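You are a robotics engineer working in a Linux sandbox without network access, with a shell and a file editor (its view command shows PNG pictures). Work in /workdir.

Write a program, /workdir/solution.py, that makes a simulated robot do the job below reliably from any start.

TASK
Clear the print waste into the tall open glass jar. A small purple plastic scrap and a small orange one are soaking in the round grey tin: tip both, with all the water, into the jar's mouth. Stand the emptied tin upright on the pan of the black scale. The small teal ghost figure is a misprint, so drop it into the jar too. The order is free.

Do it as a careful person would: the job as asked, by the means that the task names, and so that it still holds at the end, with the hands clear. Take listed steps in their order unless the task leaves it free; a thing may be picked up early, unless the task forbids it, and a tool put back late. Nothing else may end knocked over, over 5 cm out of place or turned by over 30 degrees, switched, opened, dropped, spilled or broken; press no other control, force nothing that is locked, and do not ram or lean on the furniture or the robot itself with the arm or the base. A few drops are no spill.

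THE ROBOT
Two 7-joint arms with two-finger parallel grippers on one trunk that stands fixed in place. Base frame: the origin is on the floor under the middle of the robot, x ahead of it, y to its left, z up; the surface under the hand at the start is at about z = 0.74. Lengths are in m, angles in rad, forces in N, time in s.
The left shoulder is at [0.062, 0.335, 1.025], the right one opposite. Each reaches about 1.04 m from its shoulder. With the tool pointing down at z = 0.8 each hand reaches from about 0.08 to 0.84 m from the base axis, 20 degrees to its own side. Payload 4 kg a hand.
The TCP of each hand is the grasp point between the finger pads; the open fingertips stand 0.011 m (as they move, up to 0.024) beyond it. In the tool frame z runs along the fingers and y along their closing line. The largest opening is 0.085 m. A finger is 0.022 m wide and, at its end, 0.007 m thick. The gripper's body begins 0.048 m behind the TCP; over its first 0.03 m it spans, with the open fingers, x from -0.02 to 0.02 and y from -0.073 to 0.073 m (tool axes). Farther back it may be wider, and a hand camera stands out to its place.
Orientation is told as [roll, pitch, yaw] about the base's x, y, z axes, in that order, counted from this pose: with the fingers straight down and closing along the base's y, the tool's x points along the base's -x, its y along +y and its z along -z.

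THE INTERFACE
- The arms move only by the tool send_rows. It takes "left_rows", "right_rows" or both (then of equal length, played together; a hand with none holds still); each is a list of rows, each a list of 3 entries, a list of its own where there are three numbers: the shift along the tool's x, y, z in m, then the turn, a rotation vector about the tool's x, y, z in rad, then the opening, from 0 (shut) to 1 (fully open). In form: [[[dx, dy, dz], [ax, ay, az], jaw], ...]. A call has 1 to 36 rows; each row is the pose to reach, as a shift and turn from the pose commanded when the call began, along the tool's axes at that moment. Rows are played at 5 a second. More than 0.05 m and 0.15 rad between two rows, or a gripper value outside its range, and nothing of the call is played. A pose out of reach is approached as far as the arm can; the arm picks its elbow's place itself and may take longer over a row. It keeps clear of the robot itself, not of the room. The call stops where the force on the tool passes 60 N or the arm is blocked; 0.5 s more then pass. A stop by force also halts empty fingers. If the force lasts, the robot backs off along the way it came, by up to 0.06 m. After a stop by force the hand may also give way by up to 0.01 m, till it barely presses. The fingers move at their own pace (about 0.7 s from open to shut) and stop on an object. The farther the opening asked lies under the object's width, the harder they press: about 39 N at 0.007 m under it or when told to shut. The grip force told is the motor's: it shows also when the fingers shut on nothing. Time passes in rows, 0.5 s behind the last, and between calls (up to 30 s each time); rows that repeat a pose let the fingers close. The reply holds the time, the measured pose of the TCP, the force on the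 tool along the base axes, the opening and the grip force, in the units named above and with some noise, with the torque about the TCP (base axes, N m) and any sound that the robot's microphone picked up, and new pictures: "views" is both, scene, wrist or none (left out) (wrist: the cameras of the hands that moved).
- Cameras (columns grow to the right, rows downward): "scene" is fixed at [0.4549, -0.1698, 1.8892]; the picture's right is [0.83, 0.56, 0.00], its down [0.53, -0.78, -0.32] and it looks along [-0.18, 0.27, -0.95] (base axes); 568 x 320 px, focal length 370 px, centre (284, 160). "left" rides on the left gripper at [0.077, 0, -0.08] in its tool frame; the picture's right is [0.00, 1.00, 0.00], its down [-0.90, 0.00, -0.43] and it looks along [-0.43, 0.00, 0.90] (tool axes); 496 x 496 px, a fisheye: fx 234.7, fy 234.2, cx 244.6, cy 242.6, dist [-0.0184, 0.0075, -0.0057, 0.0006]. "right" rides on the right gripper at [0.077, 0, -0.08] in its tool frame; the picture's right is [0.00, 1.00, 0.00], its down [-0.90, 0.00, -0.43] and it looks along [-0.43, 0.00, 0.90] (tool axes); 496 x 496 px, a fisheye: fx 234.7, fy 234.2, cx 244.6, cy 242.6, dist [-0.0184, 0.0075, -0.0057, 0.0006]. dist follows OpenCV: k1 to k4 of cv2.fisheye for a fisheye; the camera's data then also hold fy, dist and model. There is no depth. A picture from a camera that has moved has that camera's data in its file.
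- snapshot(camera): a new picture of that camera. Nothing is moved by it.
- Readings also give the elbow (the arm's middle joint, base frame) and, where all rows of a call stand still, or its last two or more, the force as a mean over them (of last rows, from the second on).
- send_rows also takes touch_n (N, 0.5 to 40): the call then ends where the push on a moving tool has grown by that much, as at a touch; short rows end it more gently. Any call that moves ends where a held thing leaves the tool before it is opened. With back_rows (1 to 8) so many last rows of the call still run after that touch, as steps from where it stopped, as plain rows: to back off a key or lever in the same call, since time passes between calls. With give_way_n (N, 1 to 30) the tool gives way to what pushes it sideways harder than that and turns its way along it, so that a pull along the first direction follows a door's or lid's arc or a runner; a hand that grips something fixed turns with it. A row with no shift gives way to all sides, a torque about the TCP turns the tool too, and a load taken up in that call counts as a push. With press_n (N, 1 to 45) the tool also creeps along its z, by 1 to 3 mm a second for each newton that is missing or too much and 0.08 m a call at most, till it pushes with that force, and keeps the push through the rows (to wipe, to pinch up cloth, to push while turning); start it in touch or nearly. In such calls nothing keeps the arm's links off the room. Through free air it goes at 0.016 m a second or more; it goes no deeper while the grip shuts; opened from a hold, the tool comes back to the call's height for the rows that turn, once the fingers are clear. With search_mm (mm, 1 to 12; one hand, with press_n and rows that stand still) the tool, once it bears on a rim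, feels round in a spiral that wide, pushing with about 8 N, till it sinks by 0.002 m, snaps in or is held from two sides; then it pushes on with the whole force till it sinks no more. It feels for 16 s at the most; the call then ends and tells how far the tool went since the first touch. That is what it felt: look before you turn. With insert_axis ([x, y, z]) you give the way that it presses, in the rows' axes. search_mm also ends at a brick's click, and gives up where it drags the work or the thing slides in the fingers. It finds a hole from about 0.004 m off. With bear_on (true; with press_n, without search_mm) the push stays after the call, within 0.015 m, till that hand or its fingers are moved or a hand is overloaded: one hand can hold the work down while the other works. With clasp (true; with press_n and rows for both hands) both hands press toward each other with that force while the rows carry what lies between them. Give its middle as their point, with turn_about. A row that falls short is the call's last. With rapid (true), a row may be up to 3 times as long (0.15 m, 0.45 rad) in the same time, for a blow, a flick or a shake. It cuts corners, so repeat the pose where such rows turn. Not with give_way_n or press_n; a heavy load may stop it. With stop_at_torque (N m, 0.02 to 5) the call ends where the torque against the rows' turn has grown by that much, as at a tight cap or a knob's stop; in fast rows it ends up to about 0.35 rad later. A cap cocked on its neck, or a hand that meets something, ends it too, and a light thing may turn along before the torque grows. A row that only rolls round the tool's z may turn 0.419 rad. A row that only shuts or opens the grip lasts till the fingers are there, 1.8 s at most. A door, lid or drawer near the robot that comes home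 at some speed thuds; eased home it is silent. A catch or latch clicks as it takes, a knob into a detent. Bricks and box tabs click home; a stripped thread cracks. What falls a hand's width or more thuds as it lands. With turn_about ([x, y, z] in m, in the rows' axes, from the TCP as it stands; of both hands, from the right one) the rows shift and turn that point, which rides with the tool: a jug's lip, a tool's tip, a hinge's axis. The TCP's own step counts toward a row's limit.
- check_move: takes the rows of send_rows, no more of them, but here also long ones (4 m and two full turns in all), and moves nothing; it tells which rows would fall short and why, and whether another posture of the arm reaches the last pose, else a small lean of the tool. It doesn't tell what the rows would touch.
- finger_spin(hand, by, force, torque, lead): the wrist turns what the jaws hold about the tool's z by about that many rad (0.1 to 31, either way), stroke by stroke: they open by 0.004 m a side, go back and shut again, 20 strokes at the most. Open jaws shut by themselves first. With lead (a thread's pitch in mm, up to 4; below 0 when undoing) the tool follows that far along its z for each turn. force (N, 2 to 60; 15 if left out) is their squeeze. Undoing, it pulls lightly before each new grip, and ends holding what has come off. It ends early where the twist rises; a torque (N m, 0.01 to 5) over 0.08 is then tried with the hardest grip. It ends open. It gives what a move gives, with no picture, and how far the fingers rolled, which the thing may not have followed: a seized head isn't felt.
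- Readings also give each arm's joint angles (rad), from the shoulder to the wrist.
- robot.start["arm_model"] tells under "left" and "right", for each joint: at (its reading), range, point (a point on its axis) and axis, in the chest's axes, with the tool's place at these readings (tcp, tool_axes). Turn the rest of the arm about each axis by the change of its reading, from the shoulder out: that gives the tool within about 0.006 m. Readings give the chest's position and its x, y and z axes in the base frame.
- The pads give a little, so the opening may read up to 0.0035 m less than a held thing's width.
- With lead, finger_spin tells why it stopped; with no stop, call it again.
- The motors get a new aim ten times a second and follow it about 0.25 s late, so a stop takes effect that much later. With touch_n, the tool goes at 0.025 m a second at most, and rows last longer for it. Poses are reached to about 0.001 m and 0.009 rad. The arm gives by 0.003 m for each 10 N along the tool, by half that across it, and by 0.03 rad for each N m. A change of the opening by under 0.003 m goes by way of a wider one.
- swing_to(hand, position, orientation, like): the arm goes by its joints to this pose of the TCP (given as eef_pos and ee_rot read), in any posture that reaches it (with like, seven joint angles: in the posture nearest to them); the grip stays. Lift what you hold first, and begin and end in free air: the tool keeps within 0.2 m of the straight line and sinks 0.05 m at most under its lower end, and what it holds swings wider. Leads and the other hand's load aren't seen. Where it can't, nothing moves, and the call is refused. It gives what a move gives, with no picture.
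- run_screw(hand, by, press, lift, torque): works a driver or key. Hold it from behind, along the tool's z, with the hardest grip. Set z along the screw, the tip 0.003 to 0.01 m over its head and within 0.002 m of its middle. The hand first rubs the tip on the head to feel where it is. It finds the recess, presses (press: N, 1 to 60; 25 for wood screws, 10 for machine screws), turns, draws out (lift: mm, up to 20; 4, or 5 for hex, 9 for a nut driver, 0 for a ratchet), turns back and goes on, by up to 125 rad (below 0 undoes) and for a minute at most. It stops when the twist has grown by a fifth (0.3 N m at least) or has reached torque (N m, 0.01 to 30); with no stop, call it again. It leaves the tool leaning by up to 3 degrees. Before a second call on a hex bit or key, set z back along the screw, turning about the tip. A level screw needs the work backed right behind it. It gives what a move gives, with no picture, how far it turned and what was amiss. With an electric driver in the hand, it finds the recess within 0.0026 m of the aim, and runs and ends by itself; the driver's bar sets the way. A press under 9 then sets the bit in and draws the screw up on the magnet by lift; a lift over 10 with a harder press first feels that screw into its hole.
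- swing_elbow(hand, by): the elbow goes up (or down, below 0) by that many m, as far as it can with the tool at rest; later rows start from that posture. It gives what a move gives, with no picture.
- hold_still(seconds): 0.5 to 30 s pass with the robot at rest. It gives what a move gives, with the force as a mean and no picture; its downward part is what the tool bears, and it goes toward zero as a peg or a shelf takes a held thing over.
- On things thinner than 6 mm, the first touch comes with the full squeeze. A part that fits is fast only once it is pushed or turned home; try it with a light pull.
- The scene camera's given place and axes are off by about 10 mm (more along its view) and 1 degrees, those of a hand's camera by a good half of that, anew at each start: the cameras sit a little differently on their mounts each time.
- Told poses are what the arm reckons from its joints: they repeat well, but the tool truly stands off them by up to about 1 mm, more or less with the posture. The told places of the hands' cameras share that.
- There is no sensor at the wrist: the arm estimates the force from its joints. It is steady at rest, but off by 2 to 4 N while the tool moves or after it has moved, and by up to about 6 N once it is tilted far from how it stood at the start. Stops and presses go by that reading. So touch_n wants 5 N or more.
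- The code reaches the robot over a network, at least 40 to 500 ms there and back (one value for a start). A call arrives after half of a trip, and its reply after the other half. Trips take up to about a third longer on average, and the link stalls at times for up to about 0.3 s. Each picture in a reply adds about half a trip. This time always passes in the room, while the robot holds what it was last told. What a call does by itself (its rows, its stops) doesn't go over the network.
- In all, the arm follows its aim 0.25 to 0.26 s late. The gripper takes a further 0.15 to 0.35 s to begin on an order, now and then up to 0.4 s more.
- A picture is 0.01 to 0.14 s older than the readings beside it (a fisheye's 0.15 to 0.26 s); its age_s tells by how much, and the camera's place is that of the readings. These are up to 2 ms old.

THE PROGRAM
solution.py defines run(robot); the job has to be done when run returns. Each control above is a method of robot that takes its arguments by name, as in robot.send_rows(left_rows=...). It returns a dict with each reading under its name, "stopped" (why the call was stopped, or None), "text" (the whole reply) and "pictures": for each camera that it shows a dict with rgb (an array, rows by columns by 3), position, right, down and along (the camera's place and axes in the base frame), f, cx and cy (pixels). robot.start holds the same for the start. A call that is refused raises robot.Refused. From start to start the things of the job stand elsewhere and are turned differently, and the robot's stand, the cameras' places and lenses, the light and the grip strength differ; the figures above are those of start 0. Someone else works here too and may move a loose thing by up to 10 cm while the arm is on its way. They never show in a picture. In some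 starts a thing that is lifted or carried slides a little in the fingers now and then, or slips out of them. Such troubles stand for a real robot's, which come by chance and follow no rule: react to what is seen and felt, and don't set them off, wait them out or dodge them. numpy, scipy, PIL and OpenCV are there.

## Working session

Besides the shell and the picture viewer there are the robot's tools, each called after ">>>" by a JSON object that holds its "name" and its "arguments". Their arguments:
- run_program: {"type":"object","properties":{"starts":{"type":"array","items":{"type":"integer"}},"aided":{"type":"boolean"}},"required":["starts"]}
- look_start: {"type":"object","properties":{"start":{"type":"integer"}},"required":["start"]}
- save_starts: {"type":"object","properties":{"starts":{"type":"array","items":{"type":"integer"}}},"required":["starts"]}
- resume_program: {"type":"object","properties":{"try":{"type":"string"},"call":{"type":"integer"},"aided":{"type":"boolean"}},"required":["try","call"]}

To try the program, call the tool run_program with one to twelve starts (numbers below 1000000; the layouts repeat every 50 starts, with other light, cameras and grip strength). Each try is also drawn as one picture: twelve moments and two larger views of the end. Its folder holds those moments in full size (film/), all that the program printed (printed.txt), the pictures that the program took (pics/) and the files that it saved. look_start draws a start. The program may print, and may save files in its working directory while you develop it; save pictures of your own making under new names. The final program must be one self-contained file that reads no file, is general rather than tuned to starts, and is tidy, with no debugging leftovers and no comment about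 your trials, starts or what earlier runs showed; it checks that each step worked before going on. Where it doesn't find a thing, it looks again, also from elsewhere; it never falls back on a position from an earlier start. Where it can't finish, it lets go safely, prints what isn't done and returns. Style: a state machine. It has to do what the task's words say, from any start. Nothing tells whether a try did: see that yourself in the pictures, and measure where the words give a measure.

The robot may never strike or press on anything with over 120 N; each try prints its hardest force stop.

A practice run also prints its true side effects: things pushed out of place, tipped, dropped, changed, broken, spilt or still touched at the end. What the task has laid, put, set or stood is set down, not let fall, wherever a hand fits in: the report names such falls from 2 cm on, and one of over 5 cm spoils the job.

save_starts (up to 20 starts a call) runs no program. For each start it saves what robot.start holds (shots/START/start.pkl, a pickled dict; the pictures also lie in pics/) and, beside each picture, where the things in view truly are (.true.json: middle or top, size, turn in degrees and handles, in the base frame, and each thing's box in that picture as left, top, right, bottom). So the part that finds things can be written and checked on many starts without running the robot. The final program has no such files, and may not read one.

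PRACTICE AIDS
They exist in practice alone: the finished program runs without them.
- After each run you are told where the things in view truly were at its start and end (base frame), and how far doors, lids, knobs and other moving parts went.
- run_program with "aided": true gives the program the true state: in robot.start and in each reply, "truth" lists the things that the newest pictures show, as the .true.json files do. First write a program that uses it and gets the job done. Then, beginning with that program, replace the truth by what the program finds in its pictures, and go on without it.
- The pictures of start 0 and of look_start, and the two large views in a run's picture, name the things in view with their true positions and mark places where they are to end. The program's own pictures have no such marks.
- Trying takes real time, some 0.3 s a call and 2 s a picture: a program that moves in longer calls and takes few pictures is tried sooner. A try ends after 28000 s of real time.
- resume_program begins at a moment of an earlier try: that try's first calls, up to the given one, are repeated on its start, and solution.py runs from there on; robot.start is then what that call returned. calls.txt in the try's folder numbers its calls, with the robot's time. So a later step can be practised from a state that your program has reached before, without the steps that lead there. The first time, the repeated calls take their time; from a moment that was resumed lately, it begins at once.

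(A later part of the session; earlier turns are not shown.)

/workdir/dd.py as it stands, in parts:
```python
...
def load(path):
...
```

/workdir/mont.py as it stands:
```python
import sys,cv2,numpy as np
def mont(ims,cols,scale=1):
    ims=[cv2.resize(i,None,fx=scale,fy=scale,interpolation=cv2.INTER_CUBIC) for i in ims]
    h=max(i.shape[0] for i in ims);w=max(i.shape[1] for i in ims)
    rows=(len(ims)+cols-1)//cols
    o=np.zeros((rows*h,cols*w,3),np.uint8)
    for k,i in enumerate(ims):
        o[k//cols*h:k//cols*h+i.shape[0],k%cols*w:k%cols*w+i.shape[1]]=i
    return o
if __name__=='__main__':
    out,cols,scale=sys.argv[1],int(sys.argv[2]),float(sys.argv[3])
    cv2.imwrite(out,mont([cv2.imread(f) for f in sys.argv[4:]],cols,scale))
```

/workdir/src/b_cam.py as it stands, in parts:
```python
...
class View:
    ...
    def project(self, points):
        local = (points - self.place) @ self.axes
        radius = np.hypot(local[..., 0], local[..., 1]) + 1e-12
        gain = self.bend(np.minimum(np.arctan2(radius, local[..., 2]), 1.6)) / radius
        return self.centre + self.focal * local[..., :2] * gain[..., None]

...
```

>>> {"name": "run_program", "arguments": {"starts": [50,1,2,3,4,5,7,11,13,15,30,31], "aided": true}}

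```text
start 50: the program ran to its end; ended at 190 s after 76 calls; force stops 0; side effects: none; picture: runs/008_start50/film.png
truly, at the start (base frame, m): broken-off print support middle [0.38, -0.05, 0.759], turned -90.0 degrees; glass storage jar middle [0.298, 0.183, 0.822], turned 89.0 degrees; scrap tin middle [0.38, -0.05, 0.765], turned -90.0 degrees; postal scale pan top [0.668, 0.2, 0.758], turned -90.0 degrees; small ghost figurine middle [0.306, -0.243, 0.769], turned 85.0 degrees; lid middle [0.39, 0.32, 0.753], turned -90.0 degrees; small coffin box lid middle [0.585, 0.361, 0.772], turned -90.0 degrees
truly, at the end (base frame, m): broken-off print support middle [0.314, 0.147, 0.751], turned -155.0 degrees; glass storage jar middle [0.298, 0.183, 0.822], turned 90.0 degrees; scrap tin middle [0.67, 0.202, 0.783], turned 130.0 degrees; postal scale pan top [0.668, 0.2, 0.758], turned -90.0 degrees; small ghost figurine middle [0.289, 0.173, 0.761], turned 33.0 degrees; right dust flap of the large white mailer box middle [0.587, 0.523, 0.844], turned to 125.0 degrees (shut 0.0, open 200.0); tuck of the large white mailer box middle [0.528, 0.7, 0.806], turned to 86.0 degrees (shut 0.0, open 90.0); lid of the large white mailer box middle [0.573, 0.66, 0.817], turned to 192.4 degrees (shut 0.0, open 205.0); heart box lid middle [0.321, 0.831, 0.786], turned -90.0 degrees; heart box middle [0.321, 0.831, 0.761], turned -90.0 degrees
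truly, parts that move: right dust flap of the brown mailer box turns from 0 (shut) to 200 (open) degrees: 96 at the start, 96 to 96 on the way, 96 at the end; tuck of the brown mailer box turns from 0 (shut) to 90 (open) degrees: 78 at the start, 78 to 78 on the way, 78 at the end; postal scale tare button slides from 0 (shut) to 2 (open) mm: -0 at the start, -0 to -0 on the way, -0 at the end; power key of the postal scale slides from 0 (shut) to 2 (open) mm: -0 at the start, -0 to -0 on the way, -0 at the end; lid of the brown mailer box turns from 0 (shut) to 205 (open) degrees: 104 at the start, 104 to 104 on the way, 104 at the end; right dust flap of the large white mailer box turns from 0 (shut) to 200 (open) degrees: 125 at the start, 125 to 125 on the way, 125 at the end; tuck of the large white mailer box turns from 0 (shut) to 90 (open) degrees: 86 at the start, 86 to 86 on the way, 86 at the end; lid of the large white mailer box turns from 0 (shut) to 205 (open) degrees: 192.4 at the start, 192.4 to 192.4 on the way, 192.4 at the end
Done.

start 1: the program ran to its end; ended at 192 s after 85 calls; force stops 0; side effects: none; picture: runs/008_start1/film.png
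truly, at the start (base frame, m): broken-off print support middle [0.38, -0.1, 0.759], turned -90.0 degrees; glass storage jar middle [0.449, 0.134, 0.822], turned 129.0 degrees; scrap tin middle [0.38, -0.1, 0.765], turned -90.0 degrees; postal scale pan top [0.668, 0.15, 0.758], turned -90.0 degrees; small ghost figurine middle [0.291, -0.294, 0.769], turned -13.0 degrees; lid middle [0.39, 0.27, 0.753], turned -90.0 degrees; power key of the postal scale middle [0.564, 0.205, 0.759], slid to -0.0 (shut 0.0, open 0.002); postal scale tare button middle [0.564, 0.095, 0.759], slid to -0.0 (shut 0.0, open 0.002); small coffin box lid middle [0.585, 0.311, 0.772], turned -90.0 degrees; right dust flap of the brown mailer box middle [0.678, 0.304, 0.81], turned to 96.0 degrees (shut 0.0, open 200.0)
truly, at the end (base frame, m): glass storage jar middle [0.449, 0.133, 0.822], turned 129.0 degrees; scrap tin middle [0.665, 0.154, 0.783], turned 0.0 degrees; postal scale pan top [0.668, 0.15, 0.758], turned -90.0 degrees; small ghost figurine middle [0.458, 0.124, 0.761], turned -43.0 degrees; heart box lid middle [0.321, 0.781, 0.786], turned -90.0 degrees; tuck of the large white mailer box middle [0.528, 0.65, 0.806], turned to 86.0 degrees (shut 0.0, open 90.0); lid of the large white mailer box middle [0.572, 0.61, 0.817], turned to 192.4 degrees (shut 0.0, open 205.0); right dust flap of the large white mailer box middle [0.587, 0.473, 0.844], turned to 125.0 degrees (shut 0.0, open 200.0); heart box middle [0.321, 0.781, 0.761], turned -90.0 degrees; key of the turntable middle [0.555, -0.55, 0.757], slid to -0.0 (shut 0.0, open 0.002)
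truly, parts that move: power key of the postal scale slides from 0 (shut) to 2 (open) mm: -0 at the start, -0 to -0 on the way, -0 at the end; postal scale tare button slides from 0 (shut) to 2 (open) mm: -0 at the start, -0 to -0 on the way, -0 at the end; right dust flap of the brown mailer box turns from 0 (shut) to 200 (open) degrees: 96 at the start, 96 to 96 on the way, 96 at the end; tuck of the brown mailer box turns from 0 (shut) to 90 (open) degrees: 78 at the start, 78 to 78 on the way, 78 at the end; right dust flap of the large white mailer box turns from 0 (shut) to 200 (open) degrees: 125 at the start, 125 to 125 on the way, 125 at the end; lid of the brown mailer box turns from 0 (shut) to 205 (open) degrees: 104 at the start, 104 to 104 on the way, 104 at the end; tuck of the large white mailer box turns from 0 (shut) to 90 (open) degrees: 86 at the start, 86 to 86 on the way, 86 at the end; lid of the large white mailer box turns from 0 (shut) to 205 (open) degrees: 192.4 at the start, 192.4 to 192.4 on the way, 192.4 at the end
Done.

start 2: the program ran to its end; ended at 176 s after 77 calls; force stops 0; side effects: none; picture: runs/008_start2/film.png
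truly, at the start (base frame, m): broken-off print support middle [0.43, -0.1, 0.759], turned -90.0 degrees; glass storage jar middle [0.512, 0.139, 0.822], turned -12.0 degrees; scrap tin middle [0.43, -0.1, 0.765], turned -90.0 degrees; postal scale pan top [0.718, 0.15, 0.758], turned -90.0 degrees; small ghost figurine middle [0.466, -0.309, 0.769], turned 70.0 degrees
truly, at the end (base frame, m): glass storage jar middle [0.512, 0.139, 0.822], turned -12.0 degrees; scrap tin middle [0.722, 0.144, 0.783], turned 103.0 degrees; postal scale pan top [0.718, 0.15, 0.758], turned -90.0 degrees; small ghost figurine middle [0.517, 0.12, 0.761], turned -128.0 degrees; heart box lid middle [0.37, 0.781, 0.786], turned -90.0 degrees; heart box middle [0.37, 0.781, 0.761], turned -90.0 degrees; tuck of the large white mailer box middle [0.578, 0.651, 0.806], turned to 86.0 degrees (shut 0.0, open 90.0); lid of the large white mailer box middle [0.622, 0.61, 0.817], turned to 192.4 degrees (shut 0.0, open 205.0)
truly, parts that move: power key of the postal scale slides from 0 (shut) to 2 (open) mm: -0 at the start, -0 to -0 on the way, -0 at the end; postal scale tare button slides from 0 (shut) to 2 (open) mm: -0 at the start, -0 to -0 on the way, -0 at the end; right dust flap of the brown mailer box turns from 0 (shut) to 200 (open) degrees: 96 at the start, 96 to 96 on the way, 96 at the end; right dust flap of the large white mailer box turns from 0 (shut) to 200 (open) degrees: 125 at the start, 125 to 125 on the way, 125 at the end; tuck of the brown mailer box turns from 0 (shut) to 90 (open) degrees: 78 at the start, 78 to 78 on the way, 78 at the end; lid of the brown mailer box turns from 0 (shut) to 205 (open) degrees: 104 at the start, 104 to 104 on the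 way, 104 at the end; tuck of the large white mailer box turns from 0 (shut) to 90 (open) degrees: 86 at the start, 86 to 86 on the way, 86 at the end; lid of the large white mailer box turns from 0 (shut) to 205 (open) degrees: 192.4 at the start, 192.4 to 192.4 on the way, 192.4 at the end
Done.

start 3: the program ran to its end; ended at 172 s after 77 calls; force stops 0; side effects: none; picture: runs/008_start3/film.png
truly, at the start (base frame, m): broken-off print support middle [0.43, -0.05, 0.759], turned -90.0 degrees; glass storage jar middle [0.504, 0.185, 0.822], turned -139.0 degrees; scrap tin middle [0.43, -0.05, 0.765], turned -90.0 degrees; postal scale pan top [0.718, 0.2, 0.758], turned -90.0 degrees; small ghost figurine middle [0.442, -0.388, 0.769], turned -72.0 degrees
truly, at the end (base frame, m): glass storage jar middle [0.504, 0.185, 0.822], turned -139.0 degrees; scrap tin middle [0.716, 0.209, 0.783], turned 10.0 degrees; postal scale pan top [0.718, 0.2, 0.758], turned -90.0 degrees; small ghost figurine middle [0.488, 0.195, 0.762], turned 148.0 degrees; heart box lid middle [0.371, 0.831, 0.786], turned -90.0 degrees; tuck of the large white mailer box middle [0.578, 0.7, 0.806], turned to 86.0 degrees (shut 0.0, open 90.0); right dust flap of the large white mailer box middle [0.637, 0.523, 0.844], turned to 125.0 degrees (shut 0.0, open 200.0); heart box middle [0.371, 0.831, 0.761], turned -90.0 degrees; lid of the large white mailer box middle [0.623, 0.66, 0.817], turned to 192.4 degrees (shut 0.0, open 205.0)
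truly, parts that move: right dust flap of the brown mailer box turns from 0 (shut) to 200 (open) degrees: 96 at the start, 96 to 96 on the way, 96 at the end; tuck of the brown mailer box turns from 0 (shut) to 90 (open) degrees: 78 at the start, 78 to 78 on the way, 78 at the end; postal scale tare button slides from 0 (shut) to 2 (open) mm: -0 at the start, -0 to -0 on the way, -0 at the end; lid of the brown mailer box turns from 0 (shut) to 205 (open) degrees: 104 at the start, 104 to 104 on the way, 104 at the end; right dust flap of the large white mailer box turns from 0 (shut) to 200 (open) degrees: 125 at the start, 125 to 125 on the way, 125 at the end; power key of the postal scale slides from 0 (shut) to 2 (open) mm: -0 at the start, -0 to -0 on the way, -0 at the end; tuck of the large white mailer box turns from 0 (shut) to 90 (open) degrees: 86 at the start, 86 to 86 on the way, 86 at the end; print key of the label printer slides from 0 (shut) to 2 (open) mm: -0 at the start, -0 to -0 on the way, -0 at the end
Done.

start 4: the program ran to its end; ended at 274 s after 116 calls; force stops 0; side effects: none; picture: runs/008_start4/film.png
truly, at the start (base frame, m): broken-off print support middle [0.38, -0.05, 0.759], turned -90.0 degrees; glass storage jar middle [0.364, 0.072, 0.822], turned 110.0 degrees; scrap tin middle [0.38, -0.05, 0.765], turned -90.0 degrees; postal scale pan top [0.668, 0.2, 0.758], turned -90.0 degrees; small ghost figurine middle [0.441, -0.321, 0.769], turned 122.0 degrees
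truly, at the end (base frame, m): glass storage jar middle [0.364, 0.072, 0.822], turned 110.0 degrees; scrap tin middle [0.668, 0.198, 0.783], turned -79.0 degrees; postal scale pan top [0.668, 0.2, 0.758], turned -90.0 degrees; small ghost figurine middle [0.361, 0.062, 0.761], turned -63.0 degrees; right dust flap of the large white mailer box middle [0.587, 0.523, 0.844], turned to 125.0 degrees (shut 0.0, open 200.0); tuck of the large white mailer box middle [0.528, 0.7, 0.806], turned to 86.0 degrees (shut 0.0, open 90.0); lid of the large white mailer box middle [0.573, 0.66, 0.817], turned to 192.4 degrees (shut 0.0, open 205.0); heart box lid middle [0.321, 0.831, 0.786], turned -90.0 degrees; heart box middle [0.321, 0.831, 0.761], turned -90.0 degrees
truly, parts that move: right dust flap of the brown mailer box turns from 0 (shut) to 200 (open) degrees: 96 at the start, 96 to 96 on the way, 96 at the end; tuck of the brown mailer box turns from 0 (shut) to 90 (open) degrees: 78 at the start, 78 to 78 on the way, 78 at the end; postal scale tare button slides from 0 (shut) to 2 (open) mm: -0 at the start, -0 to -0 on the way, -0 at the end; power key of the postal scale slides from 0 (shut) to 2 (open) mm: -0 at the start, -0 to -0 on the way, -0 at the end; lid of the brown mailer box turns from 0 (shut) to 205 (open) degrees: 104 at the start, 104 to 104 on the way, 104 at the end; right dust flap of the large white mailer box turns from 0 (shut) to 200 (open) degrees: 125 at the start, 125 to 125 on the way, 125 at the end; tuck of the large white mailer box turns from 0 (shut) to 90 (open) degrees: 86 at the start, 86 to 86 on the way, 86 at the end; lid of the large white mailer box turns from 0 (shut) to 205 (open) degrees: 192.4 at the start, 192.4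 to 192.4 on the way, 192.4 at the end
grip_ghost: the held thing slipped out of the fingers
Done.

start 5: the program ran to its end; ended at 183 s after 78 calls; force stops 0; side effects: none; picture: runs/008_start5/film.png
truly, at the start (base frame, m): broken-off print support middle [0.38, -0.05, 0.759], turned -90.0 degrees; glass storage jar middle [0.427, 0.13, 0.822], turned 134.0 degrees; scrap tin middle [0.38, -0.05, 0.765], turned -90.0 degrees; postal scale pan top [0.668, 0.2, 0.758], turned -90.0 degrees; small ghost figurine middle [0.476, -0.325, 0.769], turned 41.0 degrees; lid middle [0.39, 0.32, 0.753], turned -90.0 degrees; power key of the postal scale middle [0.564, 0.255, 0.759], slid to -0.0 (shut 0.0, open 0.002); spider charm middle [0.539, -0.195, 0.741], turned -102.0 degrees; moon charm middle [0.547, -0.147, 0.741], turned -110.0 degrees; rose charm middle [0.535, -0.095, 0.741], turned -50.0 degrees; marker pen cap middle [0.597, -0.148, 0.749], turned 4.0 degrees; small coffin box lid middle [0.585, 0.361, 0.772], turned -90.0 degrees; rubber stamp middle [0.64, -0.24, 0.779], turned -90.0 degrees; order card middle [0.56, -0.29, 0.74], turned -90.0 degrees
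truly, at the end (base frame, m): glass storage jar middle [0.427, 0.13, 0.822], turned 134.0 degrees; broken-off print support middle [0.394, 0.137, 0.75], turned 59.0 degrees; scrap tin middle [0.671, 0.198, 0.783], turned 119.0 degrees; postal scale pan top [0.668, 0.2, 0.758], turned -90.0 degrees; small ghost figurine middle [0.443, 0.145, 0.774], turned 161.0 degrees; right dust flap of the large white mailer box middle [0.587, 0.523, 0.844], turned to 125.0 degrees (shut 0.0, open 200.0); tuck of the large white mailer box middle [0.528, 0.7, 0.806], turned to 86.0 degrees (shut 0.0, open 90.0); lid of the large white mailer box middle [0.573, 0.66, 0.817], turned to 192.4 degrees (shut 0.0, open 205.0); heart box lid middle [0.321, 0.831, 0.786], turned -90.0 degrees; heart box middle [0.321, 0.831, 0.761], turned -90.0 degrees
truly, parts that move: power key of the postal scale slides from 0 (shut) to 2 (open) mm: -0 at the start, -0 to -0 on the way, -0 at the end; right dust flap of the brown mailer box turns from 0 (shut) to 200 (open) degrees: 96 at the start, 96 to 96 on the way, 96 at the end; tuck of the brown mailer box turns from 0 (shut) to 90 (open) degrees: 78 at the start, 78 to 78 on the way, 78 at the end; postal scale tare button slides from 0 (shut) to 2 (open) mm: -0 at the start, -0 to -0 on the way, -0 at the end; lid of the brown mailer box turns from 0 (shut) to 205 (open) degrees: 104 at the start, 104 to 104 on the way, 104 at the end; right dust flap of the large white mailer box turns from 0 (shut) to 200 (open) degrees: 125 at the start, 125 to 125 on the way, 125 at the end; tuck of the large white mailer box turns from 0 (shut) to 90 (open) degrees: 86 at the start, 86 to 86 on the way, 86 at the end; lid of the large white mailer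 box turns from 0 (shut) to 205 (open) degrees: 192.4 at the start, 192.4 to 192.4 on the way, 192.4 at the end
Done.

start 7: the program ran to its end; ended at 188 s after 77 calls; force stops 0; side effects: none; picture: runs/008_start7/film.png
truly, at the start (base frame, m): broken-off print support middle [0.48, -0.1, 0.759], turned -90.0 degrees; glass storage jar middle [0.403, 0.041, 0.822], turned -60.0 degrees; scrap tin middle [0.48, -0.1, 0.765], turned -90.0 degrees; postal scale pan top [0.768, 0.15, 0.758], turned -90.0 degrees; small ghost figurine middle [0.422, -0.357, 0.769], turned -137.0 degrees
truly, at the end (base frame, m): glass storage jar middle [0.403, 0.041, 0.822], turned -60.0 degrees; scrap tin middle [0.771, 0.153, 0.783], turned 161.0 degrees; postal scale pan top [0.768, 0.15, 0.758], turned -90.0 degrees; small ghost figurine middle [0.392, 0.06, 0.774], turned -72.0 degrees; heart box lid middle [0.421, 0.781, 0.786], turned -90.0 degrees; heart box middle [0.421, 0.781, 0.761], turned -90.0 degrees
truly, parts that move: right dust flap of the brown mailer box turns from 0 (shut) to 200 (open) degrees: 96 at the start, 96 to 96 on the way, 96 at the end; right dust flap of the large white mailer box turns from 0 (shut) to 200 (open) degrees: 125 at the start, 125 to 125 on the way, 125 at the end; tuck of the brown mailer box turns from 0 (shut) to 90 (open) degrees: 78 at the start, 78 to 78 on the way, 78 at the end; lid of the brown mailer box turns from 0 (shut) to 205 (open) degrees: 104 at the start, 104 to 104 on the way, 104 at the end; power key of the postal scale slides from 0 (shut) to 2 (open) mm: -0 at the start, -0 to -0 on the way, -0 at the end; postal scale tare button slides from 0 (shut) to 2 (open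) mm: -0 at the start, -0 to -0 on the way, -0 at the end; print key of the label printer slides from 0 (shut) to 2 (open) mm: -0 at the start, -0 to -0 on the way, -0 at the end; key of the turntable slides from 0 (shut) to 2 (open) mm: -0 at the start, -0 to -0 on the way, -0 at the end
Done.

start 11: the program ran to its end; ended at 180 s after 81 calls; force stops 0; side effects: none; picture: runs/008_start11/film.png
truly, at the start (base frame, m): broken-off print support middle [0.38, -0.1, 0.759], turned -90.0 degrees; glass storage jar middle [0.415, 0.007, 0.822], turned -179.0 degrees; scrap tin middle [0.38, -0.1, 0.765], turned -90.0 degrees; postal scale pan top [0.668, 0.15, 0.758], turned -90.0 degrees; small ghost figurine middle [0.297, -0.017, 0.769], turned -113.0 degrees; rose charm middle [0.535, -0.145, 0.741], turned -50.0 degrees; moon charm middle [0.547, -0.197, 0.741], turned -110.0 degrees; spider charm middle [0.539, -0.245, 0.741], turned -102.0 degrees; bat charm middle [0.541, -0.098, 0.741], turned -80.0 degrees; marker pen cap middle [0.597, -0.198, 0.749], turned 4.0 degrees; marker pen middle [0.593, -0.144, 0.749], turned 4.0 degrees; printed pumpkin middle [0.555, -0.02, 0.767], turned -90.0 degrees
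truly, at the end (base frame, m): broken-off print support middle [0.511, 0.194, 0.746], turned 10.0 degrees; glass storage jar middle [0.415, 0.007, 0.822], turned -179.0 degrees; scrap tin middle [0.672, 0.155, 0.783], turned 151.0 degrees; postal scale pan top [0.668, 0.15, 0.758], turned -90.0 degrees; small ghost figurine middle [0.433, 0.007, 0.774], turned 30.0 degrees; heart box lid middle [0.321, 0.781, 0.786], turned -90.0 degrees; tuck of the large white mailer box middle [0.528, 0.65, 0.806], turned to 86.0 degrees (shut 0.0, open 90.0); lid of the large white mailer box middle [0.572, 0.61, 0.817], turned to 192.4 degrees (shut 0.0, open 205.0); right dust flap of the large white mailer box middle [0.587, 0.473, 0.844], turned to 125.0 degrees (shut 0.0, open 200.0); heart box middle [0.321, 0.781, 0.761], turned -90.0 degrees; key of the turntable middle [0.555, -0.55, 0.757], slid to -0.0 (shut 0.0, open 0.002)
truly, parts that move: power key of the postal scale slides from 0 (shut) to 2 (open) mm: -0 at the start, -0 to -0 on the way, -0 at the end; right dust flap of the brown mailer box turns from 0 (shut) to 200 (open) degrees: 96 at the start, 96 to 96 on the way, 96 at the end; tuck of the brown mailer box turns from 0 (shut) to 90 (open) degrees: 78 at the start, 78 to 78 on the way, 78 at the end; right dust flap of the large white mailer box turns from 0 (shut) to 200 (open) degrees: 125 at the start, 125 to 125 on the way, 125 at the end; lid of the brown mailer box turns from 0 (shut) to 205 (open) degrees: 104 at the start, 104 to 104 on the way, 104 at the end; postal scale tare button slides from 0 (shut) to 2 (open) mm: -0 at the start, -0 to -0 on the way, -0 at the end; tuck of the large white mailer box turns from 0 (shut) to 90 (open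) degrees: 86 at the start, 86 to 86 on the way, 86 at the end; lid of the large white mailer box turns from 0 (shut) to 205 (open) degrees: 192.4 at the start, 192.4 to 192.4 on the way, 192.4 at the end
Not done: the purple scrap is not seen in the jar

start 13: the program ran to its end; ended at 201 s after 82 calls; force stops 0; side effects: none; picture: runs/008_start13/film.png
truly, at the start (base frame, m): broken-off print support middle [0.48, -0.05, 0.759], turned -90.0 degrees; glass storage jar middle [0.573, 0.181, 0.822], turned 178.0 degrees; scrap tin middle [0.48, -0.05, 0.765], turned -90.0 degrees; postal scale pan top [0.768, 0.2, 0.758], turned -90.0 degrees; small ghost figurine middle [0.591, -0.283, 0.769], turned 90.0 degrees; lid middle [0.49, 0.32, 0.753], turned -90.0 degrees
truly, at the end (base frame, m): glass storage jar middle [0.573, 0.181, 0.822], turned 178.0 degrees; scrap tin middle [0.768, 0.204, 0.783], turned -161.0 degrees; postal scale pan top [0.768, 0.2, 0.758], turned -90.0 degrees; small ghost figurine middle [0.594, 0.195, 0.774], turned 113.0 degrees; heart box lid middle [0.42, 0.831, 0.786], turned -90.0 degrees
truly, parts that move: right dust flap of the brown mailer box turns from 0 (shut) to 200 (open) degrees: 96 at the start, 96 to 96 on the way, 96 at the end; right dust flap of the large white mailer box turns from 0 (shut) to 200 (open) degrees: 125 at the start, 125 to 125 on the way, 125 at the end; postal scale tare button slides from 0 (shut) to 2 (open) mm: -0 at the start, -0 to -0 on the way, -0 at the end; tuck of the brown mailer box turns from 0 (shut) to 90 (open) degrees: 78 at the start, 78 to 78 on the way, 78 at the end; lid of the brown mailer box turns from 0 (shut) to 205 (open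) degrees: 104 at the start, 104 to 104 on the way, 104 at the end; power key of the postal scale slides from 0 (shut) to 2 (open) mm: -0 at the start, -0 to -0 on the way, -0 at the end; print key of the label printer slides from 0 (shut) to 2 (open) mm: -0 at the start, -0 to -0 on the way, -0 at the end; key of the turntable slides from 0 (shut) to 2 (open) mm: -0 at the start, -0 to -0 on the way, -0 at the end
Not done: the purple scrap is not seen in the jar

start 15: the program ran to its end; ended at 180 s after 75 calls; force stops 0; side effects: none; picture: runs/008_start15/film.png
truly, at the start (base frame, m): broken-off print support middle [0.48, -0.05, 0.759], turned -90.0 degrees; glass storage jar middle [0.484, 0.15, 0.822], turned 33.0 degrees; scrap tin middle [0.48, -0.05, 0.765], turned -90.0 degrees; postal scale pan top [0.768, 0.2, 0.758], turned -90.0 degrees; small ghost figurine middle [0.401, -0.063, 0.769], turned 27.0 degrees
truly, at the end (base frame, m): glass storage jar middle [0.484, 0.15, 0.822], turned 33.0 degrees; scrap tin middle [0.764, 0.204, 0.783], turned -161.0 degrees; postal scale pan top [0.768, 0.2, 0.758], turned -90.0 degrees; small ghost figurine middle [0.482, 0.138, 0.761], turned 101.0 degrees; heart box lid middle [0.42, 0.831, 0.786], turned -90.0 degrees
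truly, parts that move: right dust flap of the brown mailer box turns from 0 (shut) to 200 (open) degrees: 96 at the start, 96 to 96 on the way, 96 at the end; right dust flap of the large white mailer box turns from 0 (shut) to 200 (open) degrees: 125 at the start, 125 to 125 on the way, 125 at the end; postal scale tare button slides from 0 (shut) to 2 (open) mm: -0 at the start, -0 to -0 on the way, -0 at the end; tuck of the brown mailer box turns from 0 (shut) to 90 (open) degrees: 78 at the start, 78 to 78 on the way, 78 at the end; lid of the brown mailer box turns from 0 (shut) to 205 (open) degrees: 104 at the start, 104 to 104 on the way, 104 at the end; power key of the postal scale slides from 0 (shut) to 2 (open) mm: -0 at the start, -0 to -0 on the way, -0 at the end; print key of the label printer slides from 0 (shut) to 2 (open) mm: -0 at the start, -0 to -0 on the way, -0 at the end; left dust flap of the brown mailer box turns from 0 (shut) to 200 (open) degrees: 100 at the start, 100 to 100 on the way, 100 at the end
Done.

start 30: the program ran to its end; ended at 184 s after 76 calls; force stops 0; side effects: none; picture: runs/008_start30/film.png
truly, at the start (base frame, m): broken-off print support middle [0.38, -0.05, 0.759], turned -90.0 degrees; glass storage jar middle [0.362, 0.055, 0.822], turned -94.0 degrees; scrap tin middle [0.38, -0.05, 0.765], turned -90.0 degrees; postal scale pan top [0.668, 0.2, 0.758], turned -90.0 degrees; small ghost figurine middle [0.432, -0.394, 0.769], turned -88.0 degrees
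truly, at the end (base frame, m): broken-off print support middle [0.385, 0.073, 0.75], turned -2.0 degrees; glass storage jar middle [0.362, 0.055, 0.822], turned -94.0 degrees; scrap tin middle [0.667, 0.2, 0.783], turned 130.0 degrees; postal scale pan top [0.668, 0.2, 0.758], turned -90.0 degrees; small ghost figurine middle [0.37, 0.038, 0.774], turned -48.0 degrees; right dust flap of the large white mailer box middle [0.587, 0.523, 0.844], turned to 125.0 degrees (shut 0.0, open 200.0); tuck of the large white mailer box middle [0.528, 0.7, 0.806], turned to 86.0 degrees (shut 0.0, open 90.0); lid of the large white mailer box middle [0.573, 0.66, 0.817], turned to 192.4 degrees (shut 0.0, open 205.0); heart box lid middle [0.321, 0.831, 0.786], turned -90.0 degrees; heart box middle [0.321, 0.831, 0.761], turned -90.0 degrees
truly, parts that move: right dust flap of the brown mailer box turns from 0 (shut) to 200 (open) degrees: 96 at the start, 96 to 96 on the way, 96 at the end; tuck of the brown mailer box turns from 0 (shut) to 90 (open) degrees: 78 at the start, 78 to 78 on the way, 78 at the end; postal scale tare button slides from 0 (shut) to 2 (open) mm: -0 at the start, -0 to -0 on the way, -0 at the end; power key of the postal scale slides from 0 (shut) to 2 (open) mm: -0 at the start, -0 to -0 on the way, -0 at the end; lid of the brown mailer box turns from 0 (shut) to 205 (open) degrees: 104 at the start, 104 to 104 on the way, 104 at the end; right dust flap of the large white mailer box turns from 0 (shut) to 200 (open) degrees: 125 at the start, 125 to 125 on the way, 125 at the end; tuck of the large white mailer box turns from 0 (shut) to 90 (open) degrees: 86 at the start, 86 to 86 on the way, 86 at the end; lid of the large white mailer box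 turns from 0 (shut) to 205 (open) degrees: 192.4 at the start, 192.4 to 192.4 on the way, 192.4 at the end
Done.

start 31: the program ran to its end; ended at 197 s after 88 calls; force stops 0; side effects: none; picture: runs/008_start31/film.png
truly, at the start (base frame, m): broken-off print support middle [0.43, 0.0, 0.759], turned -90.0 degrees; glass storage jar middle [0.493, 0.181, 0.822], turned -104.0 degrees; scrap tin middle [0.43, 0.0, 0.765], turned -90.0 degrees; postal scale pan top [0.718, 0.25, 0.758], turned -90.0 degrees; small ghost figurine middle [0.357, 0.088, 0.769], turned -84.0 degrees; lid middle [0.44, 0.37, 0.753], turned -90.0 degrees; right dust flap of the large white mailer box middle [0.637, 0.573, 0.844], turned to 125.0 degrees (shut 0.0, open 200.0); small coffin box lid middle [0.635, 0.411, 0.772], turned -90.0 degrees; power key of the postal scale middle [0.614, 0.305, 0.759], slid to -0.0 (shut 0.0, open 0.002)
truly, at the end (base frame, m): glass storage jar middle [0.493, 0.181, 0.822], turned -105.0 degrees; scrap tin middle [0.718, 0.254, 0.783], turned -160.0 degrees; postal scale pan top [0.718, 0.25, 0.758], turned -90.0 degrees; small ghost figurine middle [0.491, 0.168, 0.774], turned -68.0 degrees; right dust flap of the large white mailer box middle [0.637, 0.573, 0.844], turned to 125.0 degrees (shut 0.0, open 200.0); lid middle [0.44, 0.37, 0.753], turned -90.0 degrees
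truly, parts that move: right dust flap of the large white mailer box turns from 0 (shut) to 200 (open) degrees: 125 at the start, 125 to 125 on the way, 125 at the end; power key of the postal scale slides from 0 (shut) to 2 (open) mm: -0 at the start, -0 to -0 on the way, -0 at the end; postal scale tare button slides from 0 (shut) to 2 (open) mm: -0 at the start, -0 to -0 on the way, -0 at the end; right dust flap of the brown mailer box turns from 0 (shut) to 200 (open) degrees: 96 at the start, 96 to 96 on the way, 96 at the end; print key of the label printer slides from 0 (shut) to 2 (open) mm: -0 at the start, -0 to -0 on the way, -0 at the end; key of the turntable slides from 0 (shut) to 2 (open) mm: -0 at the start, -0 to -0 on the way, -0 at the end; tuck of the brown mailer box turns from 0 (shut) to 90 (open) degrees: 78 at the start, 78 to 78 on the way, 78 at the end; lid of the brown mailer box turns from 0 (shut) to 205 (open) degrees: 104 at the start, 104 to 104 on the way, 104 at the end
Not done: the purple scrap is not seen in the jar
```

```bash
cd /workdir && python3 ev.py 008
```

```text
008_start1 >su G.95 pan57 j66 t34/22 >logh >grgh {ghost [0.292 -0.371 0.769] t0} {ghost [0.292 -0.373 0.769] t0} g09/00 >logh >logh >grgh g58 g65 g@[-2,0,-3]8N >aigh j63 >drgh j58 >chgh j52 >loti t48 >grti t43 t@[-8,0,5]24N >aiti j52 >po {ghost [0.448 0.123 0.78] t70 tin@[-8 0 6] t90} {ghost [0.45 0.147 0.775] t66} {ghost [0.461 0.134 0.765] t97 tin@[-8 0 5] t130} {ghost [0.458 0.13 0.775] t72} {ghost [0.451 0.133 0.762] t99 tin@[-8 0 5] t130} {ghost [0.454 0.133 0.764] t98} {ghost [0.427 0.136 0.762] t97 tin@[-8 0 5] t35} >lopa {ghost [0.473 0.134 0.764] t93 tin@[-8 0 5] t35} {ghost [0.468 0.131 0.763] t102} pan61 >stti {ghost [0.458 0.123 0.761] t99 tin@[-7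 0 5] t0} touch-3.0 >inja 135 89
008_start2 >su G.95 pan66 j68 t40 >logh >grgh g79 g78 g@[0,-2,-2]9N >aigh g@[1,-1,1]7N j67 >drgh j59 >chgh j69 >loti t63 >grti t47 t@[-9,1,5]24N >aiti rim55 j64 >po {ghost [0.491 0.116 0.923] t78 tin@[-9 1 5] t90} {ghost [0.494 0.116 0.91] t45} {ghost [0.517 0.12 0.761] t100 tin@[-10 1 4] t131} >lopa pan70 >stti touch1.23 >inja 153 133
008_start3 >su G.96 pan61 j63 t34/22 >logh >grgh g76 g74 g@[1,2,-2]10N >aigh j67 >drgh j63 >chgh j56 >loti t53 >grti t47 t@[-8,0,5]23N >aiti rim58 j67 >po {ghost [0.49 0.171 0.769] t121 tin@[-9 0 5] t90} {ghost [0.492 0.171 0.77] t113} {ghost [0.488 0.195 0.762] t100 tin@[-8 0 6] t130} >lopa pan62 >stti touch-1.3 >inja 117 107
008_start4 >su G.96 pan69 j61 t37/22 >logh >grgh g75 g76 g@[-2,-2,-2]12N {ghost [0.447 -0.362 0.756] t98} !!TROUBLE the held thing slipped out of the fingers >re >su G.98 pan67 j47/33 t36/23 >logh >grgh g@[-2,-1,10]10N >aigh j69 >drgh j58 >chgh j55 >loti t59 >grti t50 t@[-8,0,5]20N >aiti j48 >po {ghost [0.355 0.088 0.763] t97 tin@[-9 0 4] t90} {ghost [0.361 0.091 0.763] t103} {ghost [0.366 0.066 0.764] t94 tin@[-9 0 5] t130} {ghost [0.362 0.063 0.764] t98} {ghost [0.368 0.055 0.761] t100 tin@[-9 0 5] t130} {ghost [0.361 0.06 0.76] t98} {ghost [0.361 0.062 0.761] t97 tin@[-9 -1 5] t35} >lopa pan59 >stti touch0.27 >inja 151 145
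008_start5 >su G.94 pan55 j63 t35/21 >logh >grgh g77 g73 g@[2,1,-2]7N >aigh j57 >drgh j52 >chgh j69 >loti t55 >grti t43 t@[-6,0,6]28N >aiti j69 >po {ghost [0.417 0.139 0.77] t130 tin@[-5 0 7] t90} {ghost [0.419 0.136 0.768] t127} {ghost [0.443 0.144 0.774] t0 tin@[-5 0 7] t130} >lopa pan64 >stti touch1.51 >inja 146 102
008_start7 >su G.96 pan67 j59 t43 >logh >grgh g78 g76 g@[-2,-1,-1]10N >aigh j59 >drgh j62 >chgh j68 >loti t58 >grti t51 t@[-7,0,5]30N >aiti t@[-10,0,5]30N j65 >po >lopa pan71 >stti touch0.70 >inja 114 129
008_start11 >su G.97 pan62 j60 t36/22 >logh >grgh g78 g73 g@[-1,1,-2]9N >aigh j55 >drgh j47 >chgh j70 >loti t49 >grti t60 t@[-10,-1,4]36N >aiti j74 >po {ghost [0.408 0.013 0.764] t95 tin@[-9 0 4] t90} {ghost [0.4 0.023 0.772] t104} {ghost [0.412 0.016 0.768] t92 tin@[-9 0 5] t130} {ghost [0.425 0.009 0.767] t87} rim55 {ghost [0.413 -0.005 0.776] t72 tin@[-9 0 5] t130} {ghost [0.405 0.004 0.781] t44} rim58 {ghost [0.415 0.008 0.774] t65 tin@[-8 -1 5] t36} >lopa {ghost [0.433 0.007 0.774] t0 tin@[-9 0 5] t24} pan74 >stti touch2.72 >inja 0 110 0 93 0 100 0 125
008_start13 >su G.93 pan59 j56 t33/18 >logh >grgh g71 g70 g@[0,-1,-2]8N >aigh j49/45 >drgh j47 >chgh j62 >loti t55 >grti t50 rim60 t@[-9,0,5]36N >aiti j56/48 >po {ghost [0.563 0.187 0.793] t115 tin@[-9 0 5] t90} {ghost [0.575 0.173 0.776] t140} {ghost [0.579 0.189 0.764] t97 tin@[-8 0 5] t130} {ghost [0.577 0.177 0.766] t104} rim61 {ghost [0.581 0.175 0.763] t98 tin@[-9 0 6] t130} {ghost [0.569 0.188 0.778] t58} {ghost [0.588 0.17 0.764] t96 tin@[-9 -1 5] t35} >lopa {ghost [0.578 0.19 0.768] t108 tin@[-8 0 5] t35} {ghost [0.581 0.193 0.767] t92} pan63 >stti {ghost [0.568 0.181 0.768] t101 tin@[-7 1 5] t0} {ghost [0.593 0.195 0.774] t0 tin@[-8 0 5] t0} touch0.83 >inja 0 57 0 52 0 27 0 75
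008_start15 >su G.96 pan69 j60 t34/20 >logh >grgh g74 g71 g@[3,1,-2]11N >aigh j67 >drgh j51 >chgh j48 >loti t55 >grti t50 t@[-7,-1,7]38N >aiti j51 >po {ghost [0.49 0.146 0.767] t92 tin@[-6 0 6] t90} {ghost [0.474 0.147 0.761] t100} {ghost [0.482 0.138 0.761] t97 tin@[-6 0 6] t130} >lopa pan67 >stti touch0.31 >inja 99 117
008_start30 >su G.94 pan67 j60 t33/22 >logh >grgh g77 g74 g@[0,0,-1]10N >aigh j48/33 >drgh j37/36 >chgh j66 >loti t55 >grti t55 t@[-9,0,4]24N >aiti j70 >po {ghost [0.37 0.038 0.774] t0 tin@[-8 0 5] t130} rim60 >lopa pan70 >stti touch0.15 >inja 134 72
008_start31 >su G.96 pan61 j65 t36/21 >logh >grgh g75 g76 g@[-1,0,-2]10N >aigh j69 >drgh j62 >chgh j63 >loti t53 >grti t52 t@[-7,0,5]31N >aiti j62 >po >lopa pan60 >stti touch0.32 >inja 0 146 0 135 0 163 0 147
008_start50 >su G.96 pan65 j52 t34/22 >logh >grgh g73 g77 g@[2,1,-3]10N >aigh j67 >drgh j64 >chgh j68 >loti t54 >grti t58 t@[-9,0,5]42N >aiti t@[-6,1,5]42N j60 >po {ghost [0.31 0.187 0.782] t25 tin@[-7 -1 5] t90} {ghost [0.309 0.198 0.835] t61} {ghost [0.293 0.196 0.777] t69 tin@[-6 -1 4] t130} {ghost [0.284 0.193 0.762] t99} {ghost [0.29 0.196 0.763] t98 tin@[-7 -1 4] t130} {ghost [0.297 0.197 0.765] t97} {ghost [0.296 0.185 0.765] t107 tin@[-7 -1 6] t35} >lopa {ghost [0.285 0.183 0.767] t85 tin@[-6 1 5] t35} {ghost [0.301 0.169 0.776] t101} pan74 >stti {ghost [0.311 0.172 0.764] t98 tin@[-7 0 6] t0} {ghost [0.294 0.175 0.763] t104 tin@[-7 1 6] t0} {ghost [0.291 0.174 0.761] t98 tin@[-7 1 6] t0 pan@[-26 3 22] tNone} touch5.32 {ghost [0.289 0.173 0.761] t97} >inja 74 125
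```

```bash
cd /workdir && cat > t9.py <<'E'
from dd import *
ims=[]
for p in('runs/008_start11','runs/008_start13','runs/008_start31','runs/008_start2'):
    D=load(p);n=0
    for d in D:
        if d['tag'] in('aim_tin','pour','locate_pan','stand_tin','inspect_jar'):
            print(p[14:],d['tag'],d['r']['time'],d['truth']['scraps'],d['truth']['ghost']['centre'])
            if n in(0,1,2): ims.append(np.clip(255*(d['v'].rgb[60:400,78:418,::-1]/255)**0.7,0,255).astype(np.uint8))
            if n==6:
                c=d['v'].project(np.r_[d['truth']['jar']['centre'][:2],0.75]).astype(int);ims.append(cv2.resize(d['v'].rgb[c[1]-50:c[1]+50,c[0]-50:c[0]+50,::-1],(340,340),interpolation=cv2.INTER_CUBIC));break
            n+=1
cv2.imwrite('v/a.png',mont(ims,4))
E
python3 t9.py 2>/dev/null; grep -c thud runs/008*/log.txt | tr '\n' ' '
```

```text
11 aim_tin 120.6 [[0.411, 0.058, 0.957], [0.389, 0.066, 0.957]] [0.404, 0.02, 0.761]
11 pour 127.5 [[0.413, 0.035, 0.933], [0.411, 0.06, 0.937]] [0.4, 0.023, 0.772]
11 pour 132.7 [[0.443, 0.029, 0.751]] [0.425, 0.009, 0.767]
11 pour 137.9 [[0.413, -0.021, 0.846]] [0.405, 0.004, 0.781]
11 locate_pan 147.1 [[0.511, 0.194, 0.746]] [0.433, 0.007, 0.774]
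11 stand_tin 164.7 [[0.511, 0.194, 0.746]] [0.433, 0.007, 0.774]
11 inspect_jar 167.7 [[0.511, 0.194, 0.746]] [0.433, 0.007, 0.774]
13 aim_tin 136.1 [[0.588, 0.14, 0.955], [0.578, 0.129, 0.955]] [0.56, 0.178, 0.761]
13 pour 143.4 [[0.584, 0.157, 0.933], [0.579, 0.135, 0.935]] [0.575, 0.173, 0.776]
13 pour 148.9 [[0.555, 0.149, 0.763]] [0.577, 0.177, 0.766]
13 pour 154.4 [[0.558, 0.147, 0.764]] [0.569, 0.188, 0.778]
13 locate_pan 166.6 [[0.173, 0.073, 0.051]] [0.581, 0.193, 0.767]
13 stand_tin 185.9 [[0.173, 0.073, 0.051]] [0.594, 0.195, 0.774]
13 inspect_jar 189.1 [[0.173, 0.073, 0.051]] [0.594, 0.195, 0.774]
31 aim_tin 129.8 [[0.503, 0.139, 0.956], [0.502, 0.123, 0.955]] [0.491, 0.168, 0.774]
31 pour 136.4 [[0.497, 0.148, 0.932], [0.502, 0.131, 0.933]] [0.491, 0.169, 0.774]
31 pour 141.5 [[0.49, 0.199, 0.75]] [0.491, 0.168, 0.774]
31 pour 146.6 [[0.49, 0.199, 0.75]] [0.491, 0.168, 0.774]
31 locate_pan 157.6 [[0.49, 0.199, 0.75]] [0.491, 0.168, 0.774]
31 stand_tin 175.0 [[0.49, 0.199, 0.75]] [0.491, 0.168, 0.774]
31 inspect_jar 177.9 [[0.49, 0.199, 0.75]] [0.491, 0.168, 0.774]
2 aim_tin 120.5 [[0.549, 0.171, 0.956], [0.565, 0.168, 0.956]] [0.513, 0.145, 0.762]
2 pour 127.0 [[0.538, 0.162, 0.936], [0.551, 0.168, 0.938]] [0.494, 0.116, 0.91]
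2 pour 131.9 [[0.537, 0.143, 0.75]] [0.517, 0.12, 0.761]
2 pour 136.9 [[0.537, 0.143, 0.75]] [0.517, 0.12, 0.761]
2 locate_pan 150.4 [[0.537, 0.143, 0.75]] [0.517, 0.12, 0.761]
2 stand_tin 167.7 [[0.537, 0.143, 0.75]] [0.517, 0.12, 0.761]
2 inspect_jar 170.2 [[0.537, 0.143, 0.75]] [0.517, 0.12, 0.761]
runs/008_start1/log.txt:2 runs/008_start11/log.txt:3 runs/008_start13/log.txt:5 runs/008_start15/log.txt:2 runs/008_start2/log.txt:2 runs/008_start3/log.txt:2 runs/008_start30/log.txt:2 runs/008_start31/log.txt:2 runs/008_start4/log.txt:2 runs/008_start5/log.txt:2 runs/008_start50/log.txt:2 runs/008_start7/log.txt:2 
```

View /workdir/v/a.png

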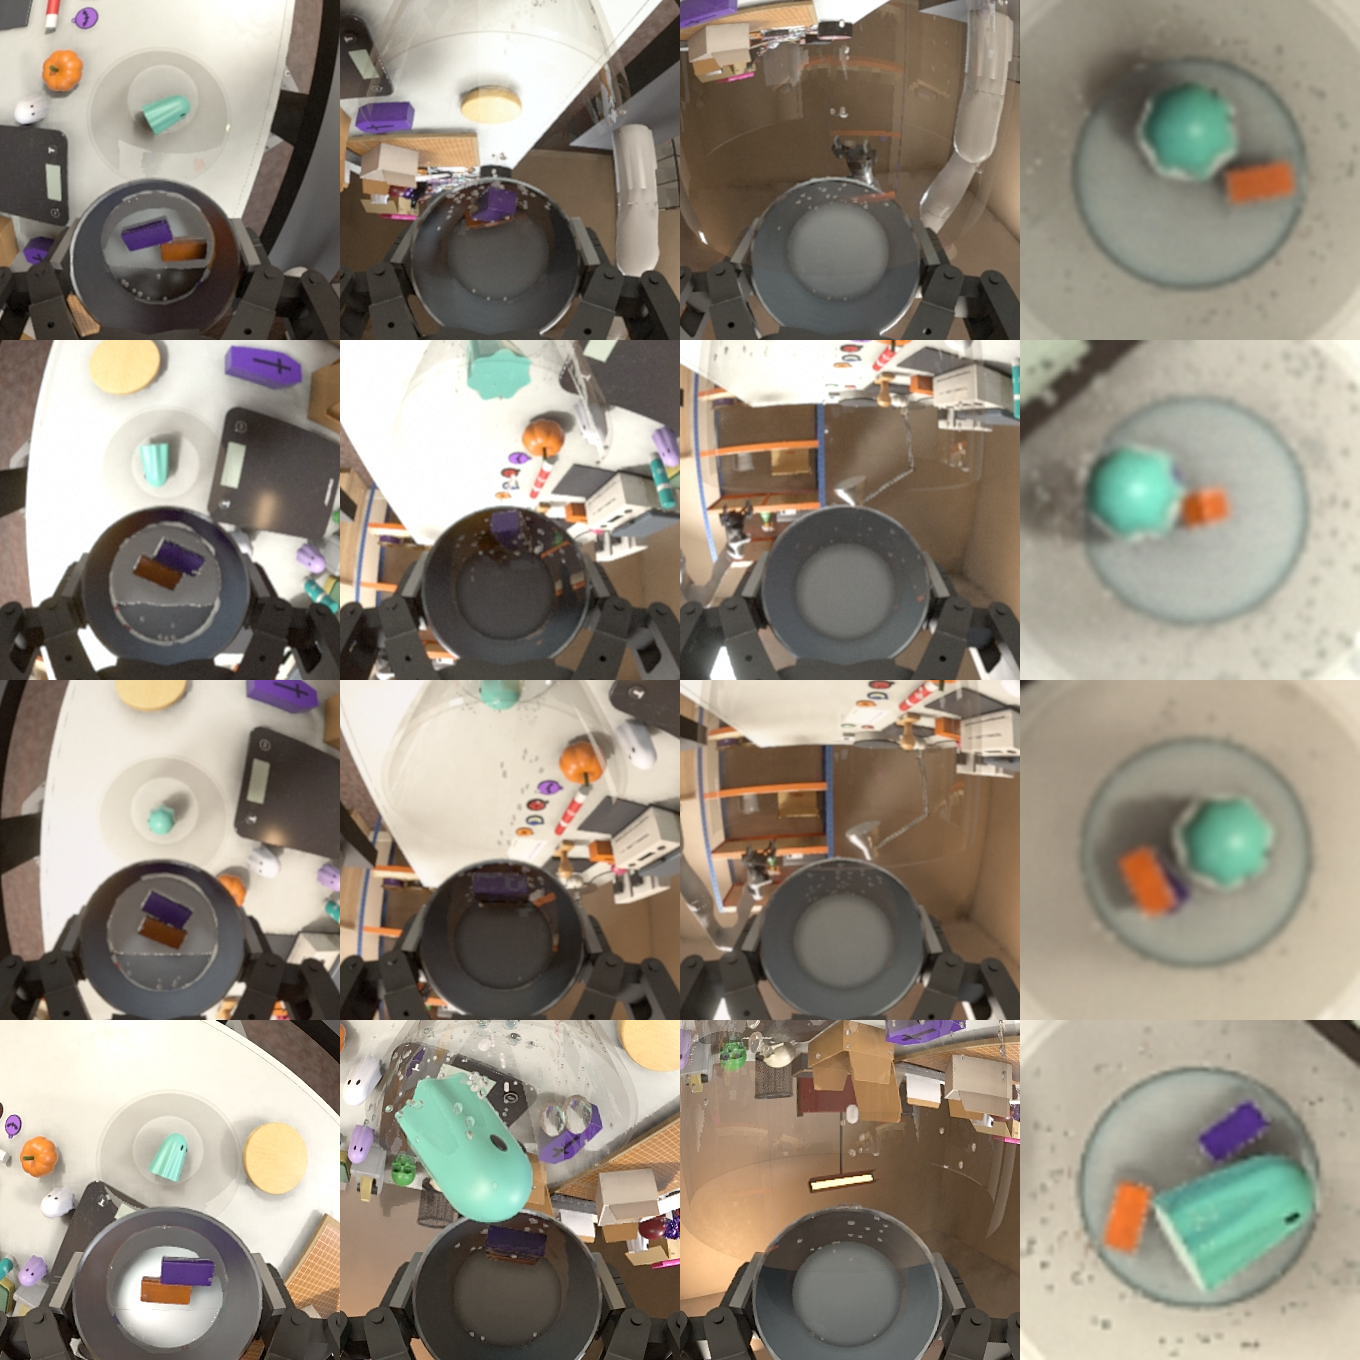

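```bash
cd /workdir && for f in runs/00[78]*/log.txt; do echo -n "${f:5:12} "; sed -n '/== drop_ghost/,/== finish/p' $f | grep -oE 'ghost(@| )\[[^]]*\] t[0-9]+' | tr -s ' ' | tr '\n' ' '; echo; done; for f in runs/006*/log.txt; do echo -n "${f:5:12} "; grep -E '^(gin|gopen|gout)' $f | grep -oE 'ghost.*' | tr '\n' ' '; echo; done; cat > t9.py <<'E'
from dd import *
D=load('runs/008_start7')
print(D[8]['truth']['ghost'])
ims=[np.clip(255*(d['v'].rgb[...,::-1]/255)**0.5,0,255).astype(np.uint8) for d in D if d['tag'] in('drop_ghost',)]
D=load('runs/008_start30')
ims+=[d['v'].rgb[...,::-1] for d in D if d['tag'] in('aim_ghost',)]
D=load('runs/008_start13')
ims+=[d['v'].rgb[...,::-1] for d in D if d['tag'] in('aim_ghost',)]
cv2.imwrite('v/a.png',mont(ims,3))
E
python3 t9.py; ls runs/008_start7/film
```

```text
007_start0/l ghost@[ 1 0 -1] t29 ghost [0.298 0.167 0.774] t0 
007_start8/l ghost@[ 0 1 -1] t0 ghost [0.43 0.171 0.774] t0 
008_start1/l ghost@[-3 -1 -4] t29 ghost [0.453 0.138 0.761] t99 
008_start11/ ghost@[-1 1 -2] t15 ghost [0.404 0.02 0.761] t100 
008_start13/ ghost@[ 0 -1 -2] t28 ghost [0.56 0.178 0.761] t96 
008_start15/ ghost@[ 4 2 -2] t14 ghost [0.492 0.157 0.762] t97 
008_start2/l ghost@[ 1 -1 1] t14 ghost [0.513 0.145 0.762] t97 
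008_start3/l ghost@[ 1 2 -2] t14 ghost [0.511 0.182 0.774] t0 
008_start30/ ghost@[ 1 0 -1] t0 ghost [0.368 0.039 0.774] t0 
008_start31/ ghost@[-1 -1 -2] t14 ghost [0.491 0.168 0.774] t0 
008_start4/l ghost@[-1 1 10] t98 ghost [0.374 0.074 0.761] t97 
008_start5/l ghost@[ 1 1 -1] t0 ghost [0.426 0.122 0.774] t0 
008_start50/ ghost@[ 1 1 -3] t28 ghost [0.315 0.169 0.775] t3 ghost [0.313 0.168 0.774] t0 
008_start7/l ghost@[-2 -1 -1] t14 ghost [0.392 0.06 0.774] t0 
006_start0/l 
006_start1/l 
006_start11/ ghost@hand [ 0  1 -1] t0 ghost ((0.424, 0.003, 0.774), 0) 
006_start13/ ghost@hand [-1  0 -1] t3 ghost ((0.556, 0.172, 0.78), 43) ghost ((0.566, 0.2, 0.774), 0) 
006_start15/ ghost@hand [ 1  2 -1] t0 ghost ((0.485, 0.166, 0.775), 0) ghost ((0.485, 0.166, 0.774), 0) 
006_start2/l ghost@hand [-1  1 -2] t1 ghost ((0.497, 0.122, 0.774), 0) 
006_start3/l ghost@hand [0 0 0] t0 ghost ((0.52, 0.196, 0.774), 0) 
006_start5/l ghost@hand [ 0  0 -1] t1 ghost ((0.434, 0.12, 0.776), 2) ghost ((0.439, 0.116, 0.774), 0) 
006_start6/l ghost@hand [-1  1 -1] t0 ghost ((0.36, 0.13, 0.776), 4) ghost ((0.363, 0.131, 0.774), 0) 
006_start7/l 
006_start8/l 
006_start9/l ghost@hand [ 1  0 -1] t3 ghost ((0.396, 0.139, 0.781), 17) ghost ((0.393, 0.115, 0.774), 0) 
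{'name': 'small ghost figurine', 'centre': [0.422, -0.357, 0.769], 'size': [0.042, 0.041, 0.058], 'yaw': -137.0, 'tilt': 0, 'foot_top_z': [0.74, 0.798]}
00_0s.png
01_17s.png
02_30s.png
03_50s.png
04_63s.png
05_74s.png
06_95s.png
07_107s.png
08_129s.png
09_150s.png
10_170s.png
11_188s.png
```

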